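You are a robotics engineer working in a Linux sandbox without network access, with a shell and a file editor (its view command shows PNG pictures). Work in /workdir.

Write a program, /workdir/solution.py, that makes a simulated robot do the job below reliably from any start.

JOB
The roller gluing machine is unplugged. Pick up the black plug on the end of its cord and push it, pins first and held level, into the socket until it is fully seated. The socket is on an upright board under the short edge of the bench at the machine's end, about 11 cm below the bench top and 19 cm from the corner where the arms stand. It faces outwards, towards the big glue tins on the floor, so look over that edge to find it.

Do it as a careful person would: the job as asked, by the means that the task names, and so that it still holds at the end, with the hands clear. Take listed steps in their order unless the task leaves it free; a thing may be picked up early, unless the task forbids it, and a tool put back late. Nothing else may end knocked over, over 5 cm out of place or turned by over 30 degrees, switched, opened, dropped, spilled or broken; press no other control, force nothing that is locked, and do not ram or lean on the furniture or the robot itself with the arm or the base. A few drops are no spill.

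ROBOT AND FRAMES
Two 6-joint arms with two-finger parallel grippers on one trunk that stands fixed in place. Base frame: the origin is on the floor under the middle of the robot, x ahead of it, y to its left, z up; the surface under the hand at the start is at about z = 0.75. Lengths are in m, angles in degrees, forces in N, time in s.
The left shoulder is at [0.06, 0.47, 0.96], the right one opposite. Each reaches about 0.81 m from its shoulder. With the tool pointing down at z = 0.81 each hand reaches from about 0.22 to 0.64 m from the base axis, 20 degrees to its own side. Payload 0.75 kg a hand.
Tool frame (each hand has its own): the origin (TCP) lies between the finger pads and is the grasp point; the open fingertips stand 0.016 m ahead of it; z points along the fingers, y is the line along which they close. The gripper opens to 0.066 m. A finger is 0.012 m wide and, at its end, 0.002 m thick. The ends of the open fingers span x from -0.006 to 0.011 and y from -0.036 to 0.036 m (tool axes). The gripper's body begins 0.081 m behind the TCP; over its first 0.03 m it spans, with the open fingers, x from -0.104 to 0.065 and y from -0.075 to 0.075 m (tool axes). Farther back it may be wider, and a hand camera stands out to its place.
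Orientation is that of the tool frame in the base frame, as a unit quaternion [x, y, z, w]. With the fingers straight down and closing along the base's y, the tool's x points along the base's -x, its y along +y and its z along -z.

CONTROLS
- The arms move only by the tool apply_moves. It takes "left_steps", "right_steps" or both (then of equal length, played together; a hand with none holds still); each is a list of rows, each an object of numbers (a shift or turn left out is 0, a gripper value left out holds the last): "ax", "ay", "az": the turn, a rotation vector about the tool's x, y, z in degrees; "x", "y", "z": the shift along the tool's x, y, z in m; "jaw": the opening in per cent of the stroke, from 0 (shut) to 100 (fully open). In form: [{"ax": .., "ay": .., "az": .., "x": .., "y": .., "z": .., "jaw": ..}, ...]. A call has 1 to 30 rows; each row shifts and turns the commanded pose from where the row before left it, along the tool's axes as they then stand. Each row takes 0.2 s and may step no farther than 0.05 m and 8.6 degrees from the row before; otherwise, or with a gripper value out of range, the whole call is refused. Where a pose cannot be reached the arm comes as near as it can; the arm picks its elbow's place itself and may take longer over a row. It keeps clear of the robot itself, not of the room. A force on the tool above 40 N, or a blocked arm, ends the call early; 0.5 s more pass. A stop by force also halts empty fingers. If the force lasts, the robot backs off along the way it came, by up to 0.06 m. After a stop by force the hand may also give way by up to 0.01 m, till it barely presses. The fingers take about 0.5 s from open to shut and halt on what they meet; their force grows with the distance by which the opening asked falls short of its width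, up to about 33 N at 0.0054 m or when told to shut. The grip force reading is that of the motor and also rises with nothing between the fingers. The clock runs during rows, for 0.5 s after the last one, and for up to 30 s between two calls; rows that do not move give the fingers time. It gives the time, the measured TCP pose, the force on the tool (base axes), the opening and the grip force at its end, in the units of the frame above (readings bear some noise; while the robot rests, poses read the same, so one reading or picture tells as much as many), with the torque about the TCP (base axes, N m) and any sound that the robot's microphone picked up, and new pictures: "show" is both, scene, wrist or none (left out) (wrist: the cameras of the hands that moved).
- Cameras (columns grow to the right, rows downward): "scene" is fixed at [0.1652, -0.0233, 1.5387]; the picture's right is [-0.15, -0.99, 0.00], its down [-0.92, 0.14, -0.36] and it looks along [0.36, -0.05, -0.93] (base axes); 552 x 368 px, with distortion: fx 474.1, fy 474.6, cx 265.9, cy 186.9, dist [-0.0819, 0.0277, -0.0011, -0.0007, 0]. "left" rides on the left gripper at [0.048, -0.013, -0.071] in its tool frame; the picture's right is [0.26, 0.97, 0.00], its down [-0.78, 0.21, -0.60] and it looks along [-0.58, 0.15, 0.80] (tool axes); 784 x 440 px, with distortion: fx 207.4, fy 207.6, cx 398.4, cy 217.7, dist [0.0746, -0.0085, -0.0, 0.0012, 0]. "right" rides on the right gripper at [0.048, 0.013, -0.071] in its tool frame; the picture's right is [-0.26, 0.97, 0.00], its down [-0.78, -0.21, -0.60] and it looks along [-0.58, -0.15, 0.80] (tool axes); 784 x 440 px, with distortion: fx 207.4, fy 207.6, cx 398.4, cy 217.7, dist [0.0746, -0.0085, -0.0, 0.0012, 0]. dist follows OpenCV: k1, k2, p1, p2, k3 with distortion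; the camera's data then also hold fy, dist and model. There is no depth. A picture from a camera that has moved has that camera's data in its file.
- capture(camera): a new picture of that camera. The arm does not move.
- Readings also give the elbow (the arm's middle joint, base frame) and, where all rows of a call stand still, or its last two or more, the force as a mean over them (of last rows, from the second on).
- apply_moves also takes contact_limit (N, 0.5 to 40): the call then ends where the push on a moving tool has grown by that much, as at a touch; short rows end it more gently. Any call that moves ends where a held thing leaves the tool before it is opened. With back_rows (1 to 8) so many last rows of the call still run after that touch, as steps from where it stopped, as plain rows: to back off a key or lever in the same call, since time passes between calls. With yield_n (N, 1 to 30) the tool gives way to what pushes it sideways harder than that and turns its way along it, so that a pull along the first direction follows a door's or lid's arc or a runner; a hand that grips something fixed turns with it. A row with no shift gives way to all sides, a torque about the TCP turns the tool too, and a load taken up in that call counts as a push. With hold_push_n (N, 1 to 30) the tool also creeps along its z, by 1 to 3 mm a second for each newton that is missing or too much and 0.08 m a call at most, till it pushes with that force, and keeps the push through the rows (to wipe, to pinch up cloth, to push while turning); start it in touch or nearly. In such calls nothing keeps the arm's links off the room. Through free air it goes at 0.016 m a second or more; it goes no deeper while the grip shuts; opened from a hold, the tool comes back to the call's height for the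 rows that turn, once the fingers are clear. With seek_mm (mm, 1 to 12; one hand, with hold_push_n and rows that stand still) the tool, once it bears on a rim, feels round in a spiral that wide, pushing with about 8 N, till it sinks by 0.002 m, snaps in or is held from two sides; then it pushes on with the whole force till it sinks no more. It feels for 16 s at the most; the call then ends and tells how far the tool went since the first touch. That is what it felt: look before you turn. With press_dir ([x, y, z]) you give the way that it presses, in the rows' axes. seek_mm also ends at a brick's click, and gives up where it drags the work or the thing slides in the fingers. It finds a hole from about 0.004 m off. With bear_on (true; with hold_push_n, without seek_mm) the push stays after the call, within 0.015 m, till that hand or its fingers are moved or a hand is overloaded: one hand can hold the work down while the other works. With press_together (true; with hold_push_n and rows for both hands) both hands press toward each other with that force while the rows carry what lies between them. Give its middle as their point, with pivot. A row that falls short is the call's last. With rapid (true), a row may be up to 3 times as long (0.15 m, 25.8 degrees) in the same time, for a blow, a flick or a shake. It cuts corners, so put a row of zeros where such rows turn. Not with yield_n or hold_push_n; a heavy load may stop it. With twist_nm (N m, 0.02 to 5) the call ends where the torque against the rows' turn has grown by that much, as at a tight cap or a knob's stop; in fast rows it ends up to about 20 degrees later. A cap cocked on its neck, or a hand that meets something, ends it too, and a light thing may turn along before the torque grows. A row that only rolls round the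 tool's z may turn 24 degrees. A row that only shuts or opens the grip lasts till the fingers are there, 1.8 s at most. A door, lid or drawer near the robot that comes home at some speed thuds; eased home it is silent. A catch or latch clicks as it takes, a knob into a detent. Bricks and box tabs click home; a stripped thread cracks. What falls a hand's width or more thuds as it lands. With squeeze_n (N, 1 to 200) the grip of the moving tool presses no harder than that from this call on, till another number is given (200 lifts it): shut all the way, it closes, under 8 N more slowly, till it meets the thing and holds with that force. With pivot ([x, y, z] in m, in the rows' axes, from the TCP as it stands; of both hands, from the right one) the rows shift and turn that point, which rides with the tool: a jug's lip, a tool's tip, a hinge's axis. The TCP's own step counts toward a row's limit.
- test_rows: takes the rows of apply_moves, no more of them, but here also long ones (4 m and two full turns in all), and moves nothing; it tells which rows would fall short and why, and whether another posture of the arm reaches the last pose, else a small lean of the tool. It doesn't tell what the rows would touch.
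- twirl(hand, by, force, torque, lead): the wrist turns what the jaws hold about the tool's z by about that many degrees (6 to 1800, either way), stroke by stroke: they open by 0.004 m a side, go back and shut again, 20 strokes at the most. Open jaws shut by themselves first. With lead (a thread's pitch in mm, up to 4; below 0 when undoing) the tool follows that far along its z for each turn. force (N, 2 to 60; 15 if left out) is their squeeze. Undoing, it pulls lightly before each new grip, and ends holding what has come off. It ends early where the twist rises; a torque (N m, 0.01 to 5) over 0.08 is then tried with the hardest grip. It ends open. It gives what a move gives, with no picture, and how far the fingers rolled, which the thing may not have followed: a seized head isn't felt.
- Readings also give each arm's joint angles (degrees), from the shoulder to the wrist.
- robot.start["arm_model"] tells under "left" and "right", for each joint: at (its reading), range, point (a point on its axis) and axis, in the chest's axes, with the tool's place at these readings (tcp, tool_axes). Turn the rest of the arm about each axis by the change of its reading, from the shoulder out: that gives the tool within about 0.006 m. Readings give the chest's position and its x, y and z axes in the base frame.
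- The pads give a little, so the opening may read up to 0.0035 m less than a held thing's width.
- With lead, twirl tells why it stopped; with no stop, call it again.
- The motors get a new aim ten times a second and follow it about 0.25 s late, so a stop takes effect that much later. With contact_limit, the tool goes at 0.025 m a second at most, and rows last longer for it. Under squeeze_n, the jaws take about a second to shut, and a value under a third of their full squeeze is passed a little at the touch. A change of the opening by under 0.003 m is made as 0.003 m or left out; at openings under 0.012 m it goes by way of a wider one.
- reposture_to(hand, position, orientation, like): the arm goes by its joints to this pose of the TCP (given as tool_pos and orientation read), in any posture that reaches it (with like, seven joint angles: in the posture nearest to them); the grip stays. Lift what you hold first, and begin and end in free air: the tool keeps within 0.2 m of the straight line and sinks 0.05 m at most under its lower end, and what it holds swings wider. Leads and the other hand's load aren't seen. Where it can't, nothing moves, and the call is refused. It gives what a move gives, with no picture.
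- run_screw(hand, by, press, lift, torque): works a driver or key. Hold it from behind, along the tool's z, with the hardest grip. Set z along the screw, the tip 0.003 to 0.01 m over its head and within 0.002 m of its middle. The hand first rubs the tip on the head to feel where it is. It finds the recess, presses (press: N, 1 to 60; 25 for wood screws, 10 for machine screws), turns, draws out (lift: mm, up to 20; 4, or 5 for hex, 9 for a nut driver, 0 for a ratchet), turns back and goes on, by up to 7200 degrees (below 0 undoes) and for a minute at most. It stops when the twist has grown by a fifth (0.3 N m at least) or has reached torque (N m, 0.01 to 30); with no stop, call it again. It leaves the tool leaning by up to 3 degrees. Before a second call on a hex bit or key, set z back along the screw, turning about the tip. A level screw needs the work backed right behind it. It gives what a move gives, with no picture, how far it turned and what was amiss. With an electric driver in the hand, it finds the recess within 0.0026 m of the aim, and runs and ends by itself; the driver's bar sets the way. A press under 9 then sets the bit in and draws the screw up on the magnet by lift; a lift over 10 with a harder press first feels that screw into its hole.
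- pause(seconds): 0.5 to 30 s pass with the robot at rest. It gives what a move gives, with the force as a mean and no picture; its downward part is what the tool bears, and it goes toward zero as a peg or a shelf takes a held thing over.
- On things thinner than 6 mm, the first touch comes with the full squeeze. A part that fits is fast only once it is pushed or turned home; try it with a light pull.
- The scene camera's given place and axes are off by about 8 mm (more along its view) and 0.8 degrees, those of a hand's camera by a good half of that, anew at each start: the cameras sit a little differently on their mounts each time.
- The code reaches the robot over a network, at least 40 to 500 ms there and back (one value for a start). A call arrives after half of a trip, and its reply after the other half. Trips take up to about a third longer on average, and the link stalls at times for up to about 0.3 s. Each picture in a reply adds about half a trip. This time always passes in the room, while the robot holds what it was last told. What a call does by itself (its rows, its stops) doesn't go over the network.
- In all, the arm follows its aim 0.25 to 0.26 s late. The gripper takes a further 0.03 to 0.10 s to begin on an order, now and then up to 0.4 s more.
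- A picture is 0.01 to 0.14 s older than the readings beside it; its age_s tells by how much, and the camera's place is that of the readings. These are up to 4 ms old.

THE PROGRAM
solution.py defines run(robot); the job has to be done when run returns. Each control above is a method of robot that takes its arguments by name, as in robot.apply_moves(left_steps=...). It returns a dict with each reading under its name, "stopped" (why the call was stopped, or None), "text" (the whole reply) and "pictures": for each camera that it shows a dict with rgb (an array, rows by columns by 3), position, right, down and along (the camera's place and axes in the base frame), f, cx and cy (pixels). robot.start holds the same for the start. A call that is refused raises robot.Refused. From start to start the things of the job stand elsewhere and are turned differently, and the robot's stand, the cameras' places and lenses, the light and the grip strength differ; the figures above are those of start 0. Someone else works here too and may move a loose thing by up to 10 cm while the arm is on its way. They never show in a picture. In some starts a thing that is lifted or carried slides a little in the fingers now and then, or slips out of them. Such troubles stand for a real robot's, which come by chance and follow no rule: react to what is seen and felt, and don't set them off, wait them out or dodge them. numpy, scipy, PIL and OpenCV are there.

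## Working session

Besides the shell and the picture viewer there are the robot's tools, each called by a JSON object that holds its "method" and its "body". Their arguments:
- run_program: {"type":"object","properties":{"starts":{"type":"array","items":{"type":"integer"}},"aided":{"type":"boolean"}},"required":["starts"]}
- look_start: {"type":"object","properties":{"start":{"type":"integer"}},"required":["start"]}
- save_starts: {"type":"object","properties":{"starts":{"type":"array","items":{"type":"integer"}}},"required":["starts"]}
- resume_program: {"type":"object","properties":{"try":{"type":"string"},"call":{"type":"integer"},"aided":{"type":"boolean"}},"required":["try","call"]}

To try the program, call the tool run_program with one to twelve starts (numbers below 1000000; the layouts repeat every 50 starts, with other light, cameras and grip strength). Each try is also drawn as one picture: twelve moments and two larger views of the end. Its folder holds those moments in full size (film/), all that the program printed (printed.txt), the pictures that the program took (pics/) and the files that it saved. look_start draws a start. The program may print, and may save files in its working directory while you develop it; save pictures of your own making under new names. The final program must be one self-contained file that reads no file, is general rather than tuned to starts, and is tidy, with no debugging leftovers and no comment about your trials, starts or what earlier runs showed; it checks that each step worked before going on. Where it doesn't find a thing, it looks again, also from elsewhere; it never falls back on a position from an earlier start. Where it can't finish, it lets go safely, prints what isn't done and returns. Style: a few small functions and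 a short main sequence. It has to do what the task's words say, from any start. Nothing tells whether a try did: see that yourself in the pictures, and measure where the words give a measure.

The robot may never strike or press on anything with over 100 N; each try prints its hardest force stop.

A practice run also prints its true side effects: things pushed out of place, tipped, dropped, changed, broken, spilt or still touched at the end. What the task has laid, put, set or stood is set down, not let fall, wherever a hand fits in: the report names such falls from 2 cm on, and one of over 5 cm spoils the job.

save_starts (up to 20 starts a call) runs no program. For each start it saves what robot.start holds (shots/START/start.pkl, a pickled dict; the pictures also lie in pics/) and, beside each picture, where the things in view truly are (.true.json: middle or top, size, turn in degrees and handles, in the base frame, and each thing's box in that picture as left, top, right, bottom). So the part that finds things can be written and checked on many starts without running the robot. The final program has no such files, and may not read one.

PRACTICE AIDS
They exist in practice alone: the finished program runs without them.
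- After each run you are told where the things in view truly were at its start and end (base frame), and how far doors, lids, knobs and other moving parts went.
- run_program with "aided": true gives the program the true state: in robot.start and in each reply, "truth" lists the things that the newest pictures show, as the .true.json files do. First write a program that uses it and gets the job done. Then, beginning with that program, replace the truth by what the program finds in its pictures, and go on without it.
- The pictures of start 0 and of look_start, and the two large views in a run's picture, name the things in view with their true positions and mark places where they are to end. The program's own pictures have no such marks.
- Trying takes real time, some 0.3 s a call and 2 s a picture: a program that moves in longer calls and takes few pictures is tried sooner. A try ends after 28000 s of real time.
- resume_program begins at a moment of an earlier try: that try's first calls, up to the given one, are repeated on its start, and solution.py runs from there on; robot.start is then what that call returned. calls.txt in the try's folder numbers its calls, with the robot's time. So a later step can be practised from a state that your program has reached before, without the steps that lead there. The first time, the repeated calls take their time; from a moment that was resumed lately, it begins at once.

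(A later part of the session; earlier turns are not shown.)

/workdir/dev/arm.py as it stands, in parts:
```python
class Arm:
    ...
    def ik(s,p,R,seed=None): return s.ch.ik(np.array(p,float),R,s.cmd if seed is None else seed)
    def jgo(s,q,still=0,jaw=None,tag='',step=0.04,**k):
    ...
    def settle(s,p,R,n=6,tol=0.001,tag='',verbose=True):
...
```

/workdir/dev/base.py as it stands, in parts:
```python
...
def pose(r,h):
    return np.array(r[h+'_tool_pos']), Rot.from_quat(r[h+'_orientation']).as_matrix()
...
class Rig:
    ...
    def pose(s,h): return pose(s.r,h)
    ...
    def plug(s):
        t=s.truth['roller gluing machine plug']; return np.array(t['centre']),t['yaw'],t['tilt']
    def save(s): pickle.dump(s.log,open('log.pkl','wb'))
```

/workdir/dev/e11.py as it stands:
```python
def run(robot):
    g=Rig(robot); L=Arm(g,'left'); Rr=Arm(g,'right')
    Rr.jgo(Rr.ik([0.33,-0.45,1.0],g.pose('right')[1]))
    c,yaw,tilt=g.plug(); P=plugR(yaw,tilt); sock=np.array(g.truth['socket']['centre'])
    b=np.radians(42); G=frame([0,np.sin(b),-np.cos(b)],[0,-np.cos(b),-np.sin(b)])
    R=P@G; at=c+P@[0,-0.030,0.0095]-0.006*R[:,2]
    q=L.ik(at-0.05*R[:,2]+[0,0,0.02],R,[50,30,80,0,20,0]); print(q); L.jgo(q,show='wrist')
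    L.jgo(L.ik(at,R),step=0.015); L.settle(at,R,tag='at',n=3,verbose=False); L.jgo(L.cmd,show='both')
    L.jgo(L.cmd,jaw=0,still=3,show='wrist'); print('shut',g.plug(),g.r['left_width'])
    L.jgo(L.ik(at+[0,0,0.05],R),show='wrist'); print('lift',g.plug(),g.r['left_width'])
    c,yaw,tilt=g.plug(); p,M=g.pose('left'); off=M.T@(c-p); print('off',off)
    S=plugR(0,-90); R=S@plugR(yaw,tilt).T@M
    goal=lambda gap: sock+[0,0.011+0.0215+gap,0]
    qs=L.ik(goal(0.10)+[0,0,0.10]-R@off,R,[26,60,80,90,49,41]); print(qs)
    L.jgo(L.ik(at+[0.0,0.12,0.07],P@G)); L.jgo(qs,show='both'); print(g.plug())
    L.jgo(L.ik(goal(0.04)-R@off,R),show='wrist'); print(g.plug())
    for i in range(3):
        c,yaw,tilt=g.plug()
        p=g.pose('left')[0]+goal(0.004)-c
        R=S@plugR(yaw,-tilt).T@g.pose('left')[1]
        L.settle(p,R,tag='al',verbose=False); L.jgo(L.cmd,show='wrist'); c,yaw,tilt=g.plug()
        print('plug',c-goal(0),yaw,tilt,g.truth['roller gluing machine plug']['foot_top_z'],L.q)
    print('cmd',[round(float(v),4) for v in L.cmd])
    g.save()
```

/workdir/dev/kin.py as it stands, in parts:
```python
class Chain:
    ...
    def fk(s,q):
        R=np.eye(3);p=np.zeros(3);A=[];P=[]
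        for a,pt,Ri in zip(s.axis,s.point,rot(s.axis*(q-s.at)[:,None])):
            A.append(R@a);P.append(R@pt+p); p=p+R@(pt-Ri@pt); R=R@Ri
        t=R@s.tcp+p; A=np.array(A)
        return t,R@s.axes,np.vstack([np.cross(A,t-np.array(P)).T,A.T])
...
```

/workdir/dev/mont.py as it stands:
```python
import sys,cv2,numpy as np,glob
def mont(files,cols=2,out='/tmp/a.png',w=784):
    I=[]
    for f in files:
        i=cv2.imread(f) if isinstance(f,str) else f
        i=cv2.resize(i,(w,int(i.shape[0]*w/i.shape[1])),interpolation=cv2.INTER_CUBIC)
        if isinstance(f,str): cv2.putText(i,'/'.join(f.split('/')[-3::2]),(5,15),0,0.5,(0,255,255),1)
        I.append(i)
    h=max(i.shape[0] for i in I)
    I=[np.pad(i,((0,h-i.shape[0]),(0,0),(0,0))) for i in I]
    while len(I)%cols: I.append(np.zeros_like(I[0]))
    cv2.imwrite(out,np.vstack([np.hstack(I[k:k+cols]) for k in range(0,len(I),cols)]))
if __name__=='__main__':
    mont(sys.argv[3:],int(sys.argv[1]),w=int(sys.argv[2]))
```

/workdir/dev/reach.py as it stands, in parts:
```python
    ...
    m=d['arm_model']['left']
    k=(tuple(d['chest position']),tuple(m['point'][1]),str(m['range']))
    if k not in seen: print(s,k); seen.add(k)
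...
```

View /tmp/a.png

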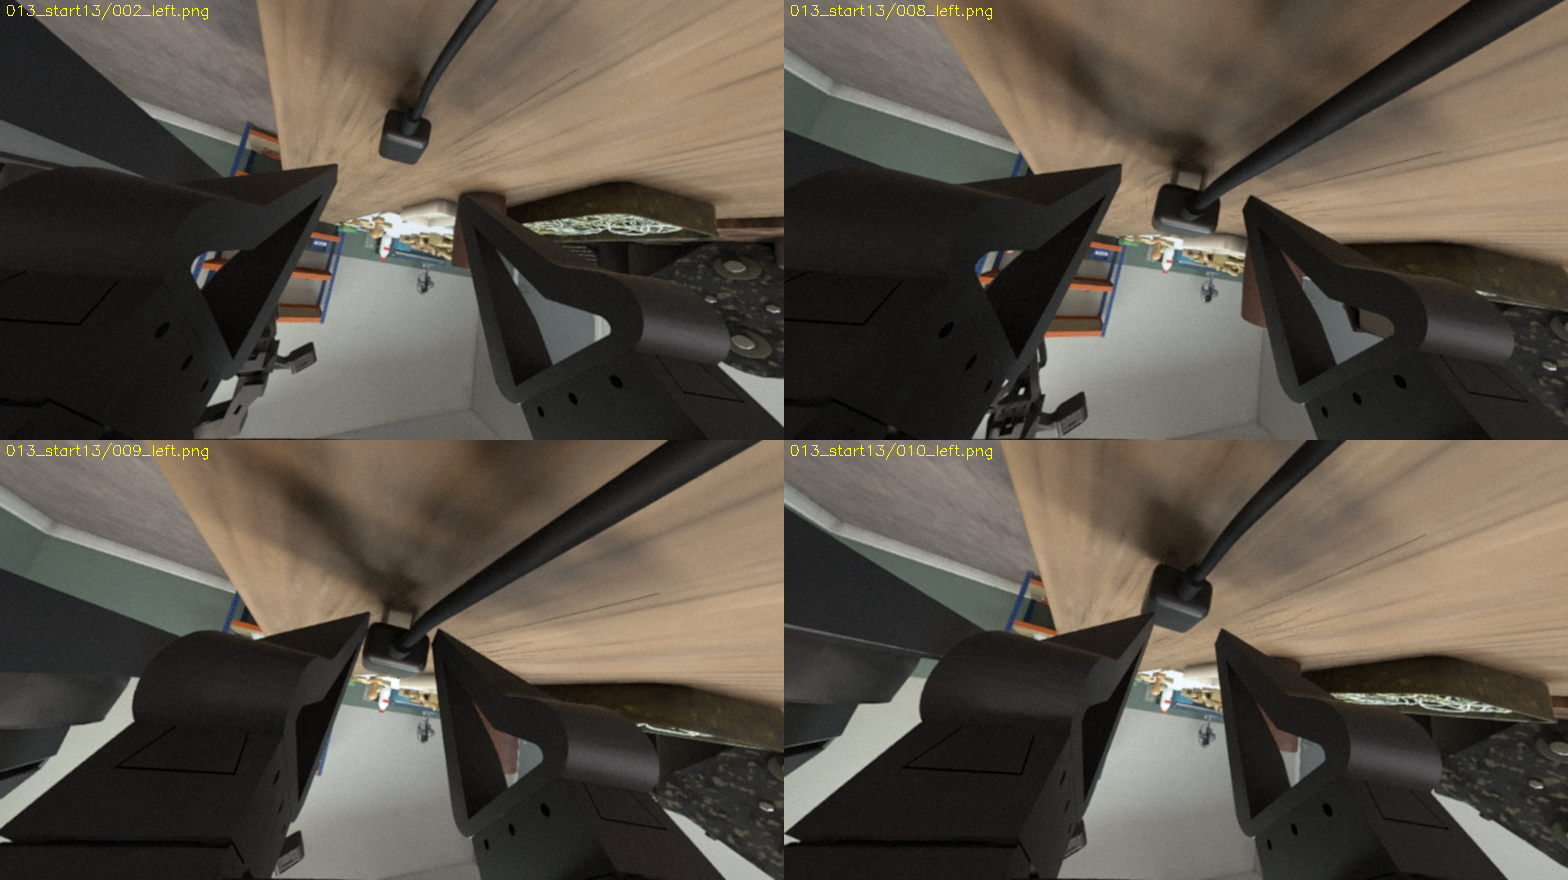

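```bash
cd /workdir; sed -i 's/R=P@G; at=c+P@\[0,-0.030,0.0095\]-0.006\*R\[:,2\]/R=P@G; at=c+P@[0,-0.006,0.0095]-0.008*R[:,2]/' dev/e11.py; cat dev/base.py dev/kin.py dev/arm.py dev/e11.py > solution.py; grep -n "R=P@G" solution.py
```

```text
112:    R=P@G; at=c+P@[0,-0.006,0.0095]-0.008*R[:,2]
```

{"method": "run_program", "body": {"starts": [13], "aided": true}}

```text
start 13: the program crashed; ended at 23 s after 12 calls; force stops 0; side effects: none; picture: runs/014_start13/film.png
truly, at the start (base frame, m): roller gluing machine plug middle [0.396, -0.082, 0.771], turned -163.0 degrees; socket middle [0.48, 0.048, 0.64], turned -180.0 degrees; wooden mallet middle [0.745, -0.266, 0.804], turned 151.0 degrees; tangle of rubber bands middle [0.665, -0.07, 0.769], turned 105.0 degrees; tangle of rubber bands middle [0.687, -0.153, 0.769], turned 105.0 degrees; white work tray middle [0.615, -0.335, 0.765], turned 90.0 degrees
truly, at the end (base frame, m): roller gluing machine plug middle [0.369, 0.016, 0.769], turned 168.0 degrees; socket middle [0.48, 0.048, 0.64], turned -180.0 degrees; roller gluing machine cord middle [0.604, 0.072, 0.602]; tangle of rubber bands middle [0.665, -0.07, 0.769], turned 105.0 degrees; tangle of rubber bands middle [0.723, -0.055, 0.769], turned 105.0 degrees; batch card middle [0.602, -0.52, 0.759], turned 99.0 degrees; glued block of batch cards middle [0.598, -0.525, 0.755], turned 92.0 degrees; tangle of rubber bands middle [0.687, -0.153, 0.769], turned 105.0 degrees; rubber band tin middle [0.716, -0.144, 0.769], turned 105.0 degrees; white work tray middle [0.615, -0.335, 0.765], turned 90.0 degrees; rubber stamp middle [0.595, -0.65, 0.79], turned 90.0 degrees; wooden mallet middle [0.745, -0.266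, 0.804], turned 151.0 degrees; red tin cap middle [0.343, 0.427, 0.359], turned 93.0 degrees; tangle of rubber bands middle [0.709, -0.234, 0.769], turned 105.0 degrees
[ 53.2152  37.0603  88.535   46.1378  18.6812 -59.3995]
shut (array([ 0.39 , -0.082,  0.772]), -166.0, 2) 0.0356
lift (array([ 0.389, -0.078,  0.8  ]), -166.0, 0) 0.0356
off [ 0.     -0.0023  0.0159]
[16.7124 47.1171 95.7041 71.7393 50.2499 53.0555]
!! stopped in row 4 (left hand): the held thing left the tool; the commanded pose is now the measured one []
(array([0.369, 0.016, 0.769]), 168.0, 30)
(array([0.369, 0.016, 0.769]), 168.0, 30)
Traceback (most recent call last):
  File "solution.py", line 127, in run
    L.settle(p,R,tag='al',verbose=False); L.jgo(L.cmd,show='wrist'); c,yaw,tilt=g.plug()
    ~~~~~~~~^^^^^^^^^^^^^^^^^^^^^^^^^^^^
  File "solution.py", line 97, in settle
    q=s.q; e=goal-q
             ~~~~^~
TypeError: unsupported operand type(s) for -: 'NoneType' and 'float'
```

```bash
cd /workdir; python3 dev/mont.py 2 784 $(ls runs/014_start13/pics/0*_left.png | sed -n 3,6p); cat runs/014_start13/calls.txt
```

```text
1 2.6 s apply_moves
2 6.6 s apply_moves
3 8.2 s apply_moves
4 9.0 s apply_moves
5 9.9 s apply_moves
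6 10.6 s apply_moves
7 11.4 s apply_moves
8 13.1 s apply_moves
9 14.1 s apply_moves
10 16.2 s apply_moves
11 21.4 s apply_moves
12 22.6 s apply_moves
```

View /tmp/a.png

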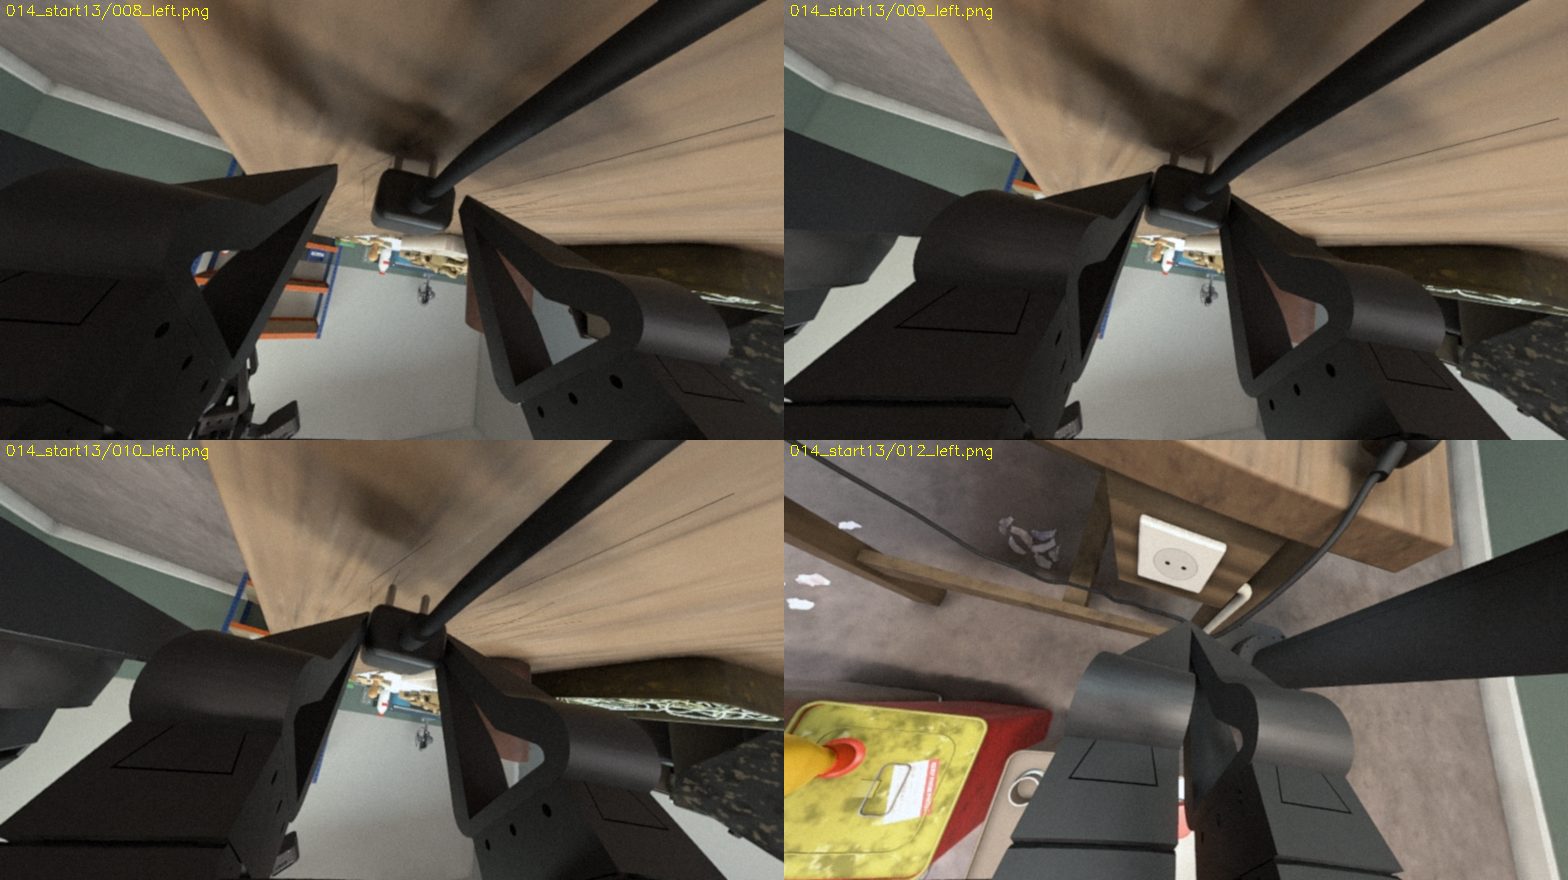

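View /workdir/runs/014_start13/film.png

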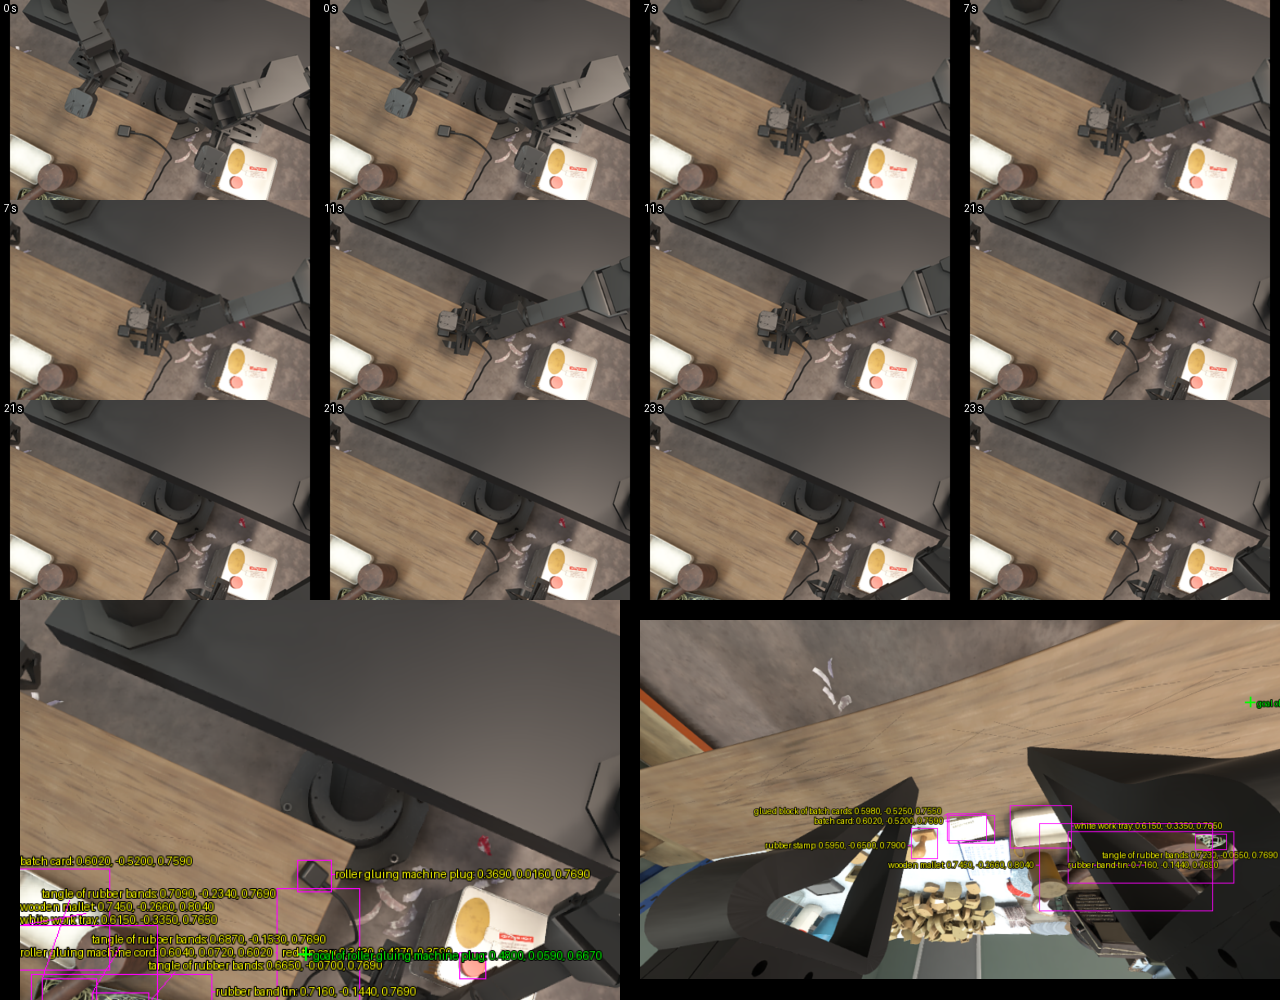

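```bash
cd /workdir; sed -i 's/at=c+P@\[0,-0.006,0.0095\]-0.008\*R\[:,2\]/at=c+P@[0,-0.004,0.0125]-0.002*R[:,2]/' dev/e11.py; cat dev/base.py dev/kin.py dev/arm.py dev/e11.py > solution.py; grep -n "R=P@G" solution.py
```

```text
112:    R=P@G; at=c+P@[0,-0.004,0.0125]-0.002*R[:,2]
```

{"method": "run_program", "body": {"starts": [17], "aided": true}}

```text
start 17: the program ran to its end; ended at 35 s after 18 calls; force stops 0; side effects: gluer plug is still touched; picture: runs/015_start17/film.png
truly, at the start (base frame, m): roller gluing machine plug middle [0.393, -0.076, 0.771], turned -167.0 degrees; socket middle [0.43, -0.002, 0.64], turned -180.0 degrees; wooden mallet middle [0.694, -0.316, 0.804], turned 151.0 degrees; tangle of rubber bands middle [0.615, -0.12, 0.769], turned 105.0 degrees; tangle of rubber bands middle [0.637, -0.204, 0.769], turned 105.0 degrees; tangle of rubber bands middle [0.673, -0.105, 0.769], turned 105.0 degrees; rubber band tin middle [0.666, -0.195, 0.769], turned 105.0 degrees; white work tray middle [0.565, -0.385, 0.765], turned 90.0 degrees; tangle of rubber bands middle [0.659, -0.285, 0.769], turned 105.0 degrees; tangle of rubber bands middle [0.695, -0.187, 0.769], turned 105.0 degrees
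truly, at the end (base frame, m): roller gluing machine plug middle [0.43, 0.034, 0.64], turned 0.0 degrees; socket middle [0.43, -0.002, 0.64], turned -180.0 degrees; roller gluing machine cord middle [0.557, 0.006, 0.595]; tangle of rubber bands middle [0.615, -0.12, 0.769], turned 105.0 degrees; tangle of rubber bands middle [0.673, -0.105, 0.769], turned 105.0 degrees; white work tray middle [0.565, -0.385, 0.765], turned 90.0 degrees; batch card middle [0.552, -0.57, 0.759], turned 99.0 degrees; tangle of rubber bands middle [0.637, -0.204, 0.769], turned 105.0 degrees; glued block of batch cards middle [0.548, -0.575, 0.755], turned 92.0 degrees; rubber band tin middle [0.666, -0.195, 0.769], turned 105.0 degrees; tangle of rubber bands middle [0.695, -0.187, 0.769], turned 105.0 degrees; wooden mallet middle [0.694, -0.316, 0.804], turned 151.0 degrees; rubber stamp middle [0.545, -0.7, 0.79], turned 90.0 degrees; yellow pull ring middle [0.671, -0.459, 0.752], turned 98.0 degrees; tangle of rubber bands middle [0.659, -0.285, 0.769], turned 105.0 degrees; glue pot lid middle [0.72, -0.409, 0.834], turned 90.0 degrees
[ 51.2601  37.4029  91.2094  68.8769  19.8869 -85.9272]
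shut (array([ 0.386, -0.076,  0.771]), -172.0, 5) 0.0355
lift (array([ 0.385, -0.073,  0.8  ]), -171.0, 4) 0.0355
off [ 0.0047 -0.0072  0.0134]
[ 25.3674  44.5548 103.6584  81.6125  44.9198  48.9919]
(array([0.415, 0.128, 0.744]), -3.0, 88)
(array([0.413, 0.071, 0.645]), -3.0, 89)
plug [ 0.001   0.0035 -0.001 ] 0.0 89 [0.618, 0.659] [35.3578 66.934  79.4504 91.4722 38.7886 50.8459]
plug [0.     0.0035 0.    ] 0.0 90 [0.619, 0.66] [35.1832 66.9375 80.1053 93.5559 39.4342 48.2411]
plug [0.     0.0035 0.    ] 0.0 90 [0.619, 0.66] [35.1832 66.9375 80.1053 93.5559 39.4342 48.2411]
cmd [34.9895, 67.2511, 80.6025, 93.2849, 39.6766, 48.5458]
```

```bash
cd /workdir; cat > dev/e12.py <<'EOF'
def run(robot):
    g=Rig(robot); L=Arm(g,'left')
    L.cmd=np.array([34.9895, 67.2511, 80.6025, 93.2849, 39.6766, 48.5458])
    p0,R0=g.pose('left')
    def rep(i):
        r=g.r;p,R=g.pose('left'); c,yaw,tilt=g.plug()
        print(i,'tool',np.round((p-p0)*1000,1),'plug',np.round((c-[0.43,0.0305,0.64])*1000,1),yaw,tilt,'F',r.get('left_mean force'),np.round(L.cmd-L.q,2),r.get('heard'),r['stopped'])
    K=np.array([2.8,3.2,4,1.5,2,1]); mid=np.array([0,-0.75,0,0,0,0]); half=np.array([0.2,1.25,0.55,0.3,0.3,0.2])
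    for i in range(3):
        y=g.pose('left')[0][1]
        q=L.ik([p0[0],y-0.0035,p0[2]],R0); s=np.sign(np.linalg.solve(L.ch.fk(q)[2],[0,-1,0,0,0,0]))
        L.jgo(q+mid+half*s,still=2,show='wrist'); rep('step')
    for f in (8,8,14,20,25,30,35):
        y=g.pose('left')[0][1]
        q=L.ik([p0[0],y-0.001,p0[2]],R0); tau=L.ch.fk(q)[2][:3].T@[0,-f,0]
        r=L.jgo(q+mid+half*s*(f<15)+tau/K,still=3,show='wrist'); rep(f)
        if r['stopped'] or r.get('heard'): break
    L.jgo(L.q+mid); L.jgo(L.cmd,jaw=100,still=3,show='wrist'); rep('open')
    p,R=g.pose('left'); L.jgo(L.ik(p+[0,0.06,0.03],R),show='wrist',step=0.01); rep('back')
    robot.pause(seconds=5); L.jgo(L.cmd,show='both'); rep('end')
    g.save()
EOF
cat dev/base.py dev/kin.py dev/arm.py dev/e12.py > solution.py
```

```text
(no output)
```

{"method": "resume_program", "body": {"try": "015_start17", "call": 18, "aided": true}}

```text
start 17: the program ran to its end; ended at 59 s after 11 calls; force stops 1, the hardest at 40 N; side effects: none; picture: runs/016_start17/film.png
truly, at the start (base frame, m): roller gluing machine plug middle [0.393, -0.076, 0.771], turned -167.0 degrees; socket middle [0.43, -0.002, 0.64], turned -180.0 degrees; wooden mallet middle [0.694, -0.316, 0.804], turned 151.0 degrees; tangle of rubber bands middle [0.615, -0.12, 0.769], turned 105.0 degrees; tangle of rubber bands middle [0.637, -0.204, 0.769], turned 105.0 degrees; tangle of rubber bands middle [0.673, -0.105, 0.769], turned 105.0 degrees; rubber band tin middle [0.666, -0.195, 0.769], turned 105.0 degrees; white work tray middle [0.565, -0.385, 0.765], turned 90.0 degrees; tangle of rubber bands middle [0.659, -0.285, 0.769], turned 105.0 degrees; tangle of rubber bands middle [0.695, -0.187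, 0.769], turned 105.0 degrees
truly, at the end (base frame, m): roller gluing machine plug middle [0.43, 0.019, 0.639], turned -2.0 degrees; socket middle [0.43, -0.002, 0.64], turned -180.0 degrees; roller gluing machine cord middle [0.557, 0.005, 0.593]; tangle of rubber bands middle [0.615, -0.12, 0.769], turned 105.0 degrees; tangle of rubber bands middle [0.673, -0.105, 0.769], turned 105.0 degrees; white work tray middle [0.565, -0.385, 0.765], turned 90.0 degrees; batch card middle [0.552, -0.57, 0.759], turned 99.0 degrees; glued block of batch cards middle [0.548, -0.575, 0.755], turned 92.0 degrees; wooden mallet middle [0.694, -0.316, 0.804], turned 151.0 degrees; tangle of rubber bands middle [0.637, -0.204, 0.769], turned 105.0 degrees; rubber band tin middle [0.666, -0.195, 0.769], turned 105.0 degrees; rubber stamp middle [0.545, -0.7, 0.79], turned 90.0 degrees; tangle of rubber bands middle [0.695, -0.187, 0.769], turned 105.0 degrees; yellow pull ring middle [0.671, -0.459, 0.752], turned 98.0 degrees; glue pot lid middle [0.72, -0.409, 0.834], turned 90.0 degrees; tangle of rubber bands middle [0.659, -0.285, 0.769], turned 105.0 degrees
step tool [ 0.7 -5.4  0.7] plug [ 1.  -1.5  0. ] -1.0 90 F [-10.57, 9.07, 9.89] [ 0.05  0.45 -0.08  0.25 -0.14 -0.33] None None
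step tool [ 0.3 -8.5 -0.1] plug [ 0.  -4.5  0. ] -1.0 90 F [-12.64, 12.48, 12.3] [ 0.23  0.53 -0.46  0.2  -0.22  0.27] None None
step tool [  0.6 -10.4   0.1] plug [ 0.  -6.5  0. ] -1.0 90 F [-14.79, 16.45, 14.77] [ 0.38  0.61 -0.57  0.45 -0.3   0.5 ] None None
8 tool [ -0.1 -13.2   0.4] plug [ 0.  -9.5  0. ] -1.0 90 F [-10.08, 15.57, 7.28] [ 1.09  0.   -0.51  0.96  0.21 -0.32] None None
8 tool [  0.1 -15.9   0.5] plug [  0.  -11.5   0. ] -1.0 90 F [-11.21, 17.06, 8.69] [ 1.12  0.   -0.49  1.02  0.19 -0.38] None None
!! stopped in row 4 (left hand): the force on the tool passed its limit at 40 N (the readings are from after the stop); the commanded pose is now the measured one []
14 tool [  0.4 -15.9   0.5] plug [  0.  -11.5   0. ] -1.0 90 F [-16.87, 29.99, 13.38] [0. 0. 0. 0. 0. 0.] None stopped in row 4 (left hand): the force on the tool passed its limit at 40 N (the readings are from after the stop); the commanded pose is now the measured one
open tool [ -0.4 -15.3  -0.3] plug [  0.  -11.5  -1. ] -2.0 92 F [-0.94, 1.16, -3.97] [-0.05 -0.69 -0.04  0.68  0.19 -0.83] None None
back tool [-6.4 45.1 18.3] plug [  0.  -11.5  -1. ] -2.0 92 F None [-0.44 -1.26  0.06 -0.56  0.45 -0.14] None None
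end tool [-6.6 45.2 18.6] plug [  0.  -11.5  -1. ] -2.0 92 F [10.02, -7.63, -13.55] [-0.44 -1.19 -0.04 -0.59  0.46 -0.1 ] None None
```

```bash
cd /workdir; python3 dev/mont.py 2 784 $(ls runs/015_start17/pics/0*_left.png | sed -n '6,7p') $(ls runs/016_start17/pics/0*_left.png | sed -n '2p;5,8p') $(ls runs/016_start17/pics/0*_scene.png | tail -1)
```

```text
(no output)
```

View /tmp/a.png

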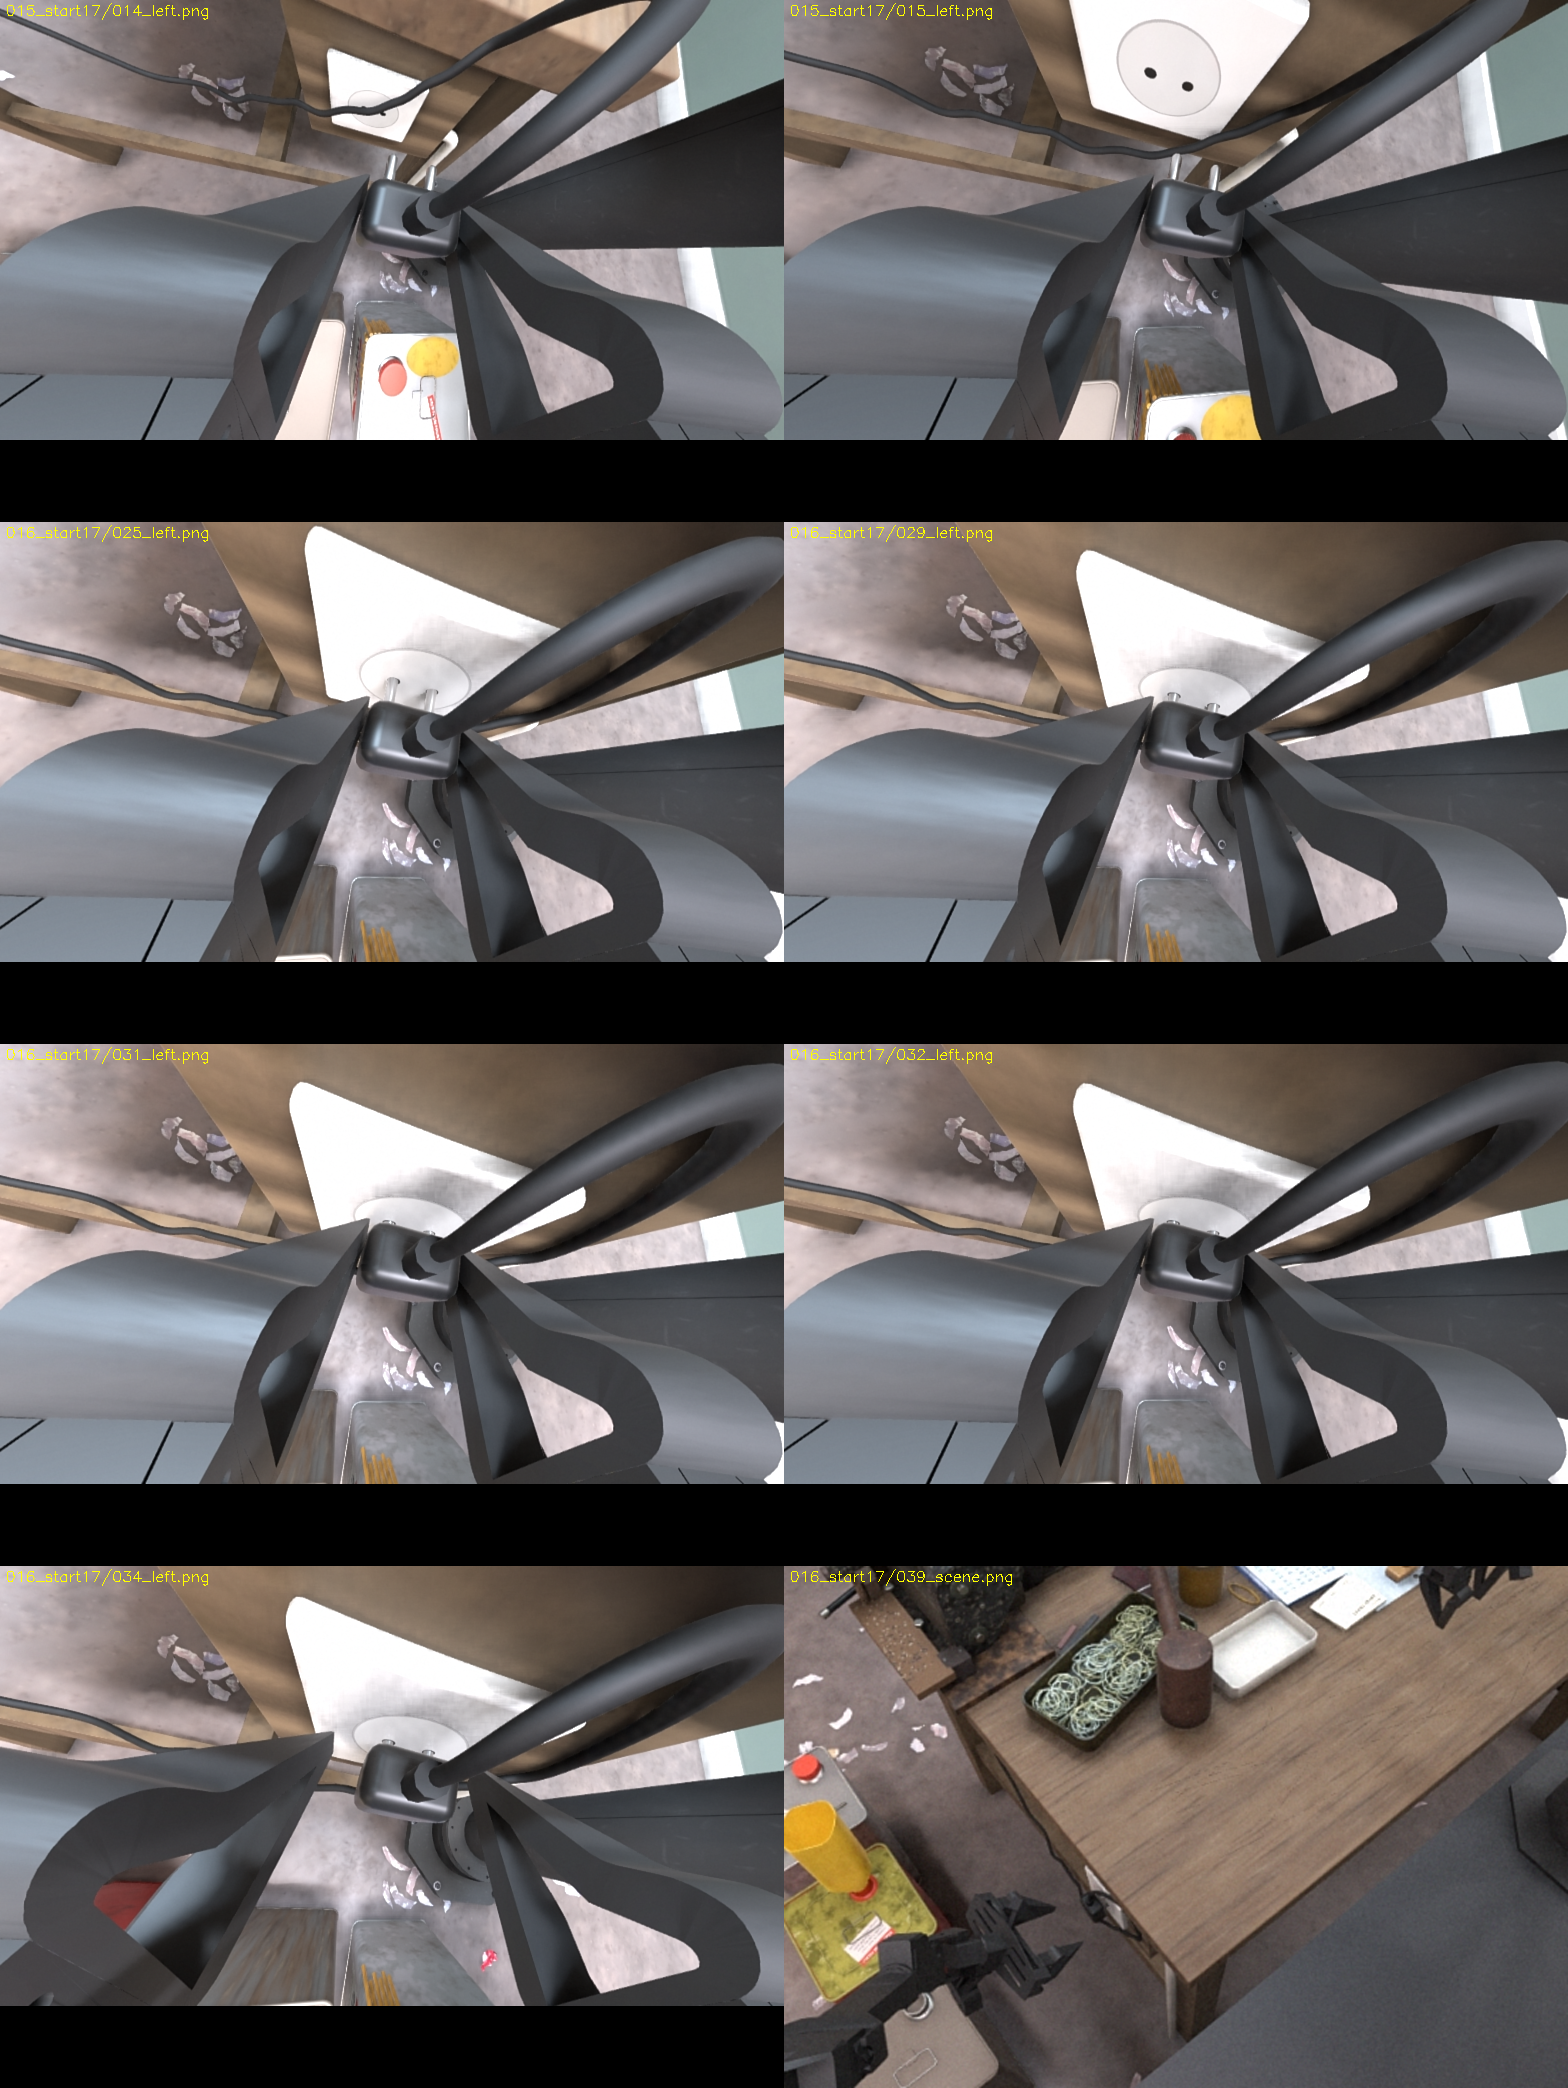

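```bash
cd /workdir; python3 dev/mont.py 1 1400 $(ls runs/016_start17/pics/0*_left.png | tail -1)
```

```text
(no output)
```

View /tmp/a.png

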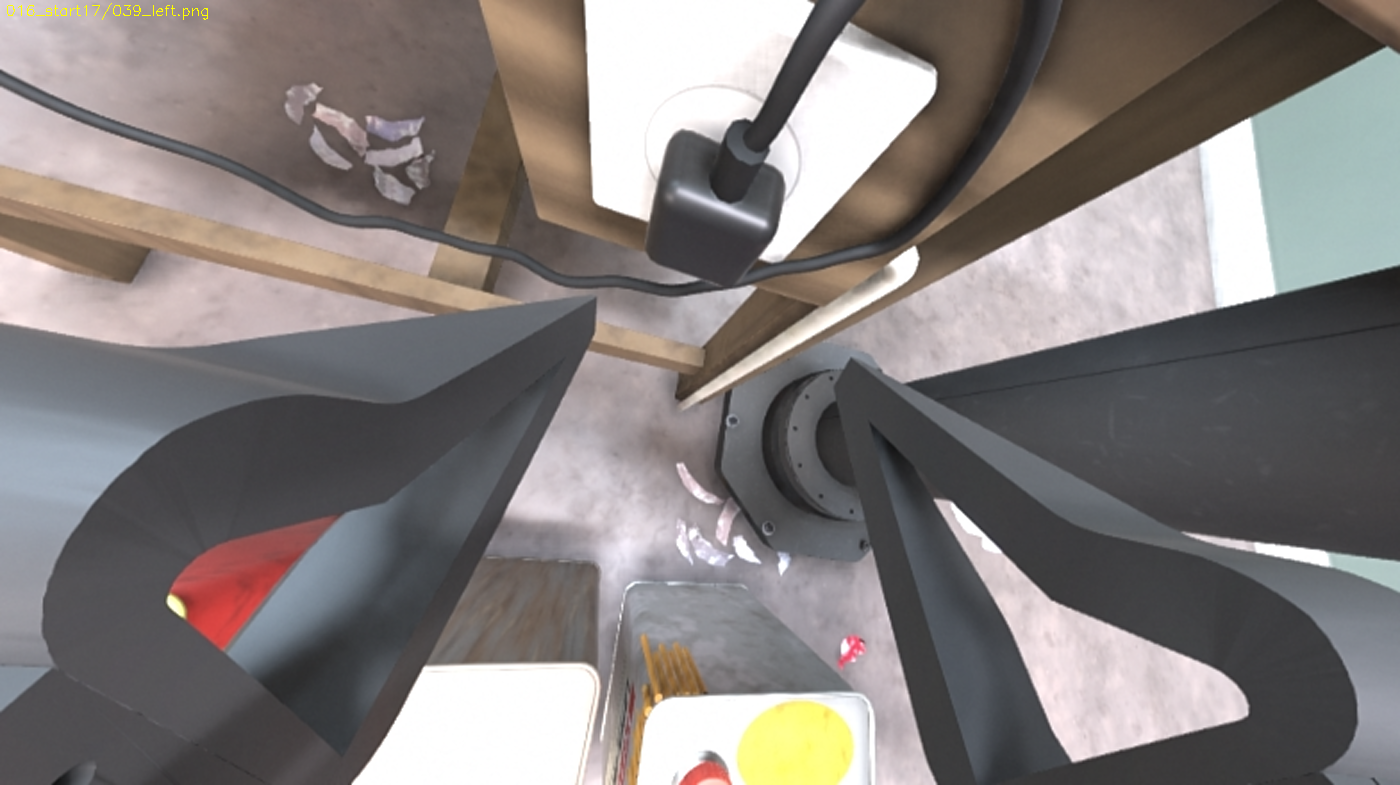

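```bash
cd /workdir; tail -2 runs/016_start17/calls.txt; python3 - <<'EOF'
import pickle
log=pickle.load(open('runs/016_start17/log.pkl','rb'))
print(log[0][1]['left_tool_pos'],log[0][1]['left_orientation'])
EOF
cat > dev/e13.py <<'EOF'
def run(robot):
    g=Rig(robot); L=Arm(g,'left')
    L.cmd=L.q+[-0.44,-1.19,-0.04,-0.59,0.46,-0.1]
    p,R0=g.pose('left'); p0=p-[-0.0066,0.0452,0.0186]
    def rep(i):
        r=g.r;p,R=g.pose('left'); c,yaw,tilt=g.plug()
        print(i,'tool',np.round((p-p0)*1000,1),'plug',np.round((c-[0.43,0.0305,0.64])*1000,1),yaw,tilt,'F',r.get('left_mean force'),np.round(L.cmd-L.q,2),r.get('heard'),r['stopped'])
    K=np.array([2.8,3.2,4,1.5,2,1]); mid=np.array([0,-0.75,0,0,0,0]); half=np.array([0.2,1.25,0.55,0.3,0.3,0.2])
    p1=p0+[0,0.022,0.004]
    L.jgo(L.cmd,jaw=25,still=2); L.settle(p1,R0,verbose=False); L.jgo(L.cmd,show='wrist'); rep('at')
    for i in range(4):
        y=g.pose('left')[0][1]
        q=L.ik([p1[0],y-0.0035,p1[2]],R0); s=np.sign(np.linalg.solve(L.ch.fk(q)[2],[0,-1,0,0,0,0]))
        L.jgo(q+mid+half*s,still=2,show='wrist'); rep('step')
    for f in (8,14,14,20,25,30,35):
        y=g.pose('left')[0][1]
        q=L.ik([p1[0],y-0.0005,p1[2]],R0); tau=L.ch.fk(q)[2][:3].T@[0,-f,0]
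        r=L.jgo(q+mid+half*s*(f<10)+tau/K,still=3,show='wrist'); rep(f)
        if r['stopped'] or r.get('heard'): break
    p,R=g.pose('left'); L.jgo(L.ik(p+[0,0.04,0.02],R),show='wrist',step=0.01); rep('back')
    g.save()
EOF
cat dev/base.py dev/kin.py dev/arm.py dev/e13.py > solution.py
```

```text
28 56.9 s pause
29 57.9 s apply_moves
[0.439, 0.0481, 0.6459] [0.662, -0.612, 0.295, 0.316]
```

{"method": "resume_program", "body": {"try": "016_start17", "call": 29, "aided": true}}

```text
start 17: the program ran to its end; ended at 83 s after 15 calls; force stops 1, the hardest at 40 N; side effects: none; picture: runs/017_start17/film.png
truly, at the start (base frame, m): roller gluing machine plug middle [0.393, -0.076, 0.771], turned -167.0 degrees; socket middle [0.43, -0.002, 0.64], turned -180.0 degrees; wooden mallet middle [0.694, -0.316, 0.804], turned 151.0 degrees; tangle of rubber bands middle [0.615, -0.12, 0.769], turned 105.0 degrees; tangle of rubber bands middle [0.637, -0.204, 0.769], turned 105.0 degrees; tangle of rubber bands middle [0.673, -0.105, 0.769], turned 105.0 degrees; rubber band tin middle [0.666, -0.195, 0.769], turned 105.0 degrees; white work tray middle [0.565, -0.385, 0.765], turned 90.0 degrees; tangle of rubber bands middle [0.659, -0.285, 0.769], turned 105.0 degrees; tangle of rubber bands middle [0.695, -0.187, 0.769], turned 105.0 degrees
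truly, at the end (base frame, m): roller gluing machine plug middle [0.43, 0.012, 0.64], turned 0.0 degrees; socket middle [0.43, -0.002, 0.64], turned -180.0 degrees; roller gluing machine cord middle [0.558, 0.004, 0.593]; tangle of rubber bands middle [0.615, -0.12, 0.769], turned 105.0 degrees; tangle of rubber bands middle [0.673, -0.105, 0.769], turned 105.0 degrees; white work tray middle [0.565, -0.385, 0.765], turned 90.0 degrees; batch card middle [0.552, -0.57, 0.759], turned 99.0 degrees; glued block of batch cards middle [0.548, -0.575, 0.755], turned 92.0 degrees; wooden mallet middle [0.694, -0.316, 0.804], turned 151.0 degrees; tangle of rubber bands middle [0.637, -0.204, 0.769], turned 105.0 degrees; rubber band tin middle [0.666, -0.195, 0.769], turned 105.0 degrees; rubber stamp middle [0.545, -0.7, 0.79], turned 90.0 degrees; tangle of rubber bands middle [0.695, -0.187, 0.769], turned 105.0 degrees; yellow pull ring middle [0.671, -0.459, 0.752], turned 98.0 degrees; glue pot lid middle [0.72, -0.409, 0.834], turned 90.0 degrees; tangle of rubber bands middle [0.659, -0.285, 0.769], turned 105.0 degrees
at tool [ 0.6 22.1  4.2] plug [  0.  -11.5  -1. ] -2.0 92 F [2.02, -2.67, 2.89] [-0.27  0.96  0.33 -0.3   0.42  0.06] None None
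step tool [ 0.9 16.1  6.3] plug [  0.  -11.5  -1. ] -2.0 92 F [-9.42, 7.32, 9.02] [-0.02  0.68 -0.25  0.01 -0.13 -0.28] None None
step tool [ 4.4 15.1  5.3] plug [  0.  -11.5   0. ] -2.0 89 F [-10.89, 12.48, 10.64] [ 0.64  0.63 -0.28  0.42 -0.18 -0.26] None None
step tool [ 4.9 15.   4.3] plug [  0.  -11.5   1. ] -2.0 88 F [-10.16, 13.09, 10.41] [ 0.72  0.54 -0.31  0.29 -0.07 -0.15] None None
step tool [ 4.9 15.   4.3] plug [  0.  -11.5   0. ] -2.0 88 F [-10.76, 12.94, 9.81] [ 0.73  0.55 -0.33  0.28 -0.07 -0.13] None None
8 tool [ 4.2 13.3  4.7] plug [  0.  -12.5   0. ] -1.0 89 F [7.34, 6.61, -1.81] [ 1.32 -0.1  -0.14  0.56  0.41 -0.15] None None
14 tool [ 3.3 12.5  5.2] plug [  0.  -13.5   0. ] -1.0 89 F [5.22, 11.99, -6.12] [ 2.03 -1.54 -0.31  0.7   0.72 -0.02] None None
14 tool [ 3.2 12.4  5.2] plug [  0.  -13.5   0. ] -1.0 89 F [1.22, 15.1, -4.31] [ 2.1  -1.5  -0.44  0.66  0.67 -0.25] None None
20 tool [ 1.5 11.3  5.2] plug [  0.  -14.5   0. ] -1.0 89 F [1.26, 20.43, -5.79] [ 2.71 -1.76 -0.86  1.01  0.98 -0.26] None None
25 tool [-1.2  7.1  6.5] plug [  0.  -18.5   0. ] 0.0 90 F [-5.22, 26.8, -2.09] [ 3.06 -2.   -0.96  1.52  0.85 -0.82] snap None
back tool [-7.9 47.7 15.3] plug [  0.  -18.5   0. ] 0.0 90 F None [-0.35 -1.31  0.03 -0.55  0.12  0.04] None None
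```

```bash
cd /workdir; ls runs/005_start5/pics/*scene.png; python3 - <<'EOF'
import pickle,cv2,numpy as np,sys
sys.path.insert(0,'dev'); from mont import mont
exec(open('dev/base.py').read())
log=pickle.load(open('runs/005_start5/log.pkl','rb'))
T=[]
for tag,r in log[1:]:
    if 'scene' in (r.get('pictures') or {}):
        p=r['pictures']['scene']; C=np.c_[p['right'],p['down'],p['along']]; K=np.array([[p['f'],0,p['cx']],[0,p['fy'],p['cy']],[0,0,1]])
        t,R=pose(r,'left'); v=R.T@(np.array(p['position'])-t)
        ax=0 if abs(v[1])>abs(v[0]) else 1
        A,B=np.meshgrid(np.arange(-0.24,0.04,0.0004),np.arange(-0.13,0.13,0.0004))
        L=np.zeros((A.size,3)); L[:,2]=A.ravel(); L[:,ax]=B.ravel()
        uv=cv2.projectPoints((L@R.T+t-p['position'])@C,np.zeros(3),np.zeros(3),K,np.array(p['dist']))[0].reshape(*A.shape,2).astype('f4')
        im=cv2.remap(p['rgb'][...,::-1].copy(),uv,None,cv2.INTER_CUBIC); im=(255*(im/255)**0.55).astype('u1')
        for a in np.arange(-0.24,0.04,0.04): cv2.line(im,(int((a+0.24)/0.0004),0),(int((a+0.24)/0.0004),650),(0,255,0),1)
        for a in np.arange(-0.12,0.13,0.04): cv2.line(im,(0,int((a+0.13)/0.0004)),(700,int((a+0.13)/0.0004)),(0,255,0),1)
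        cv2.putText(im,f'{tag} {"xy"[ax]} down; view {np.round(v,2)}',(5,20),0,0.6,(0,255,255),2); T.append(im)
mont(T[:4],2,w=700)
EOF
```

```text
runs/005_start5/pics/000_scene.png
runs/005_start5/pics/004_scene.png
runs/005_start5/pics/006_scene.png
runs/005_start5/pics/007_scene.png
runs/005_start5/pics/009_scene.png
runs/005_start5/pics/010_scene.png
runs/005_start5/pics/011_scene.png
```

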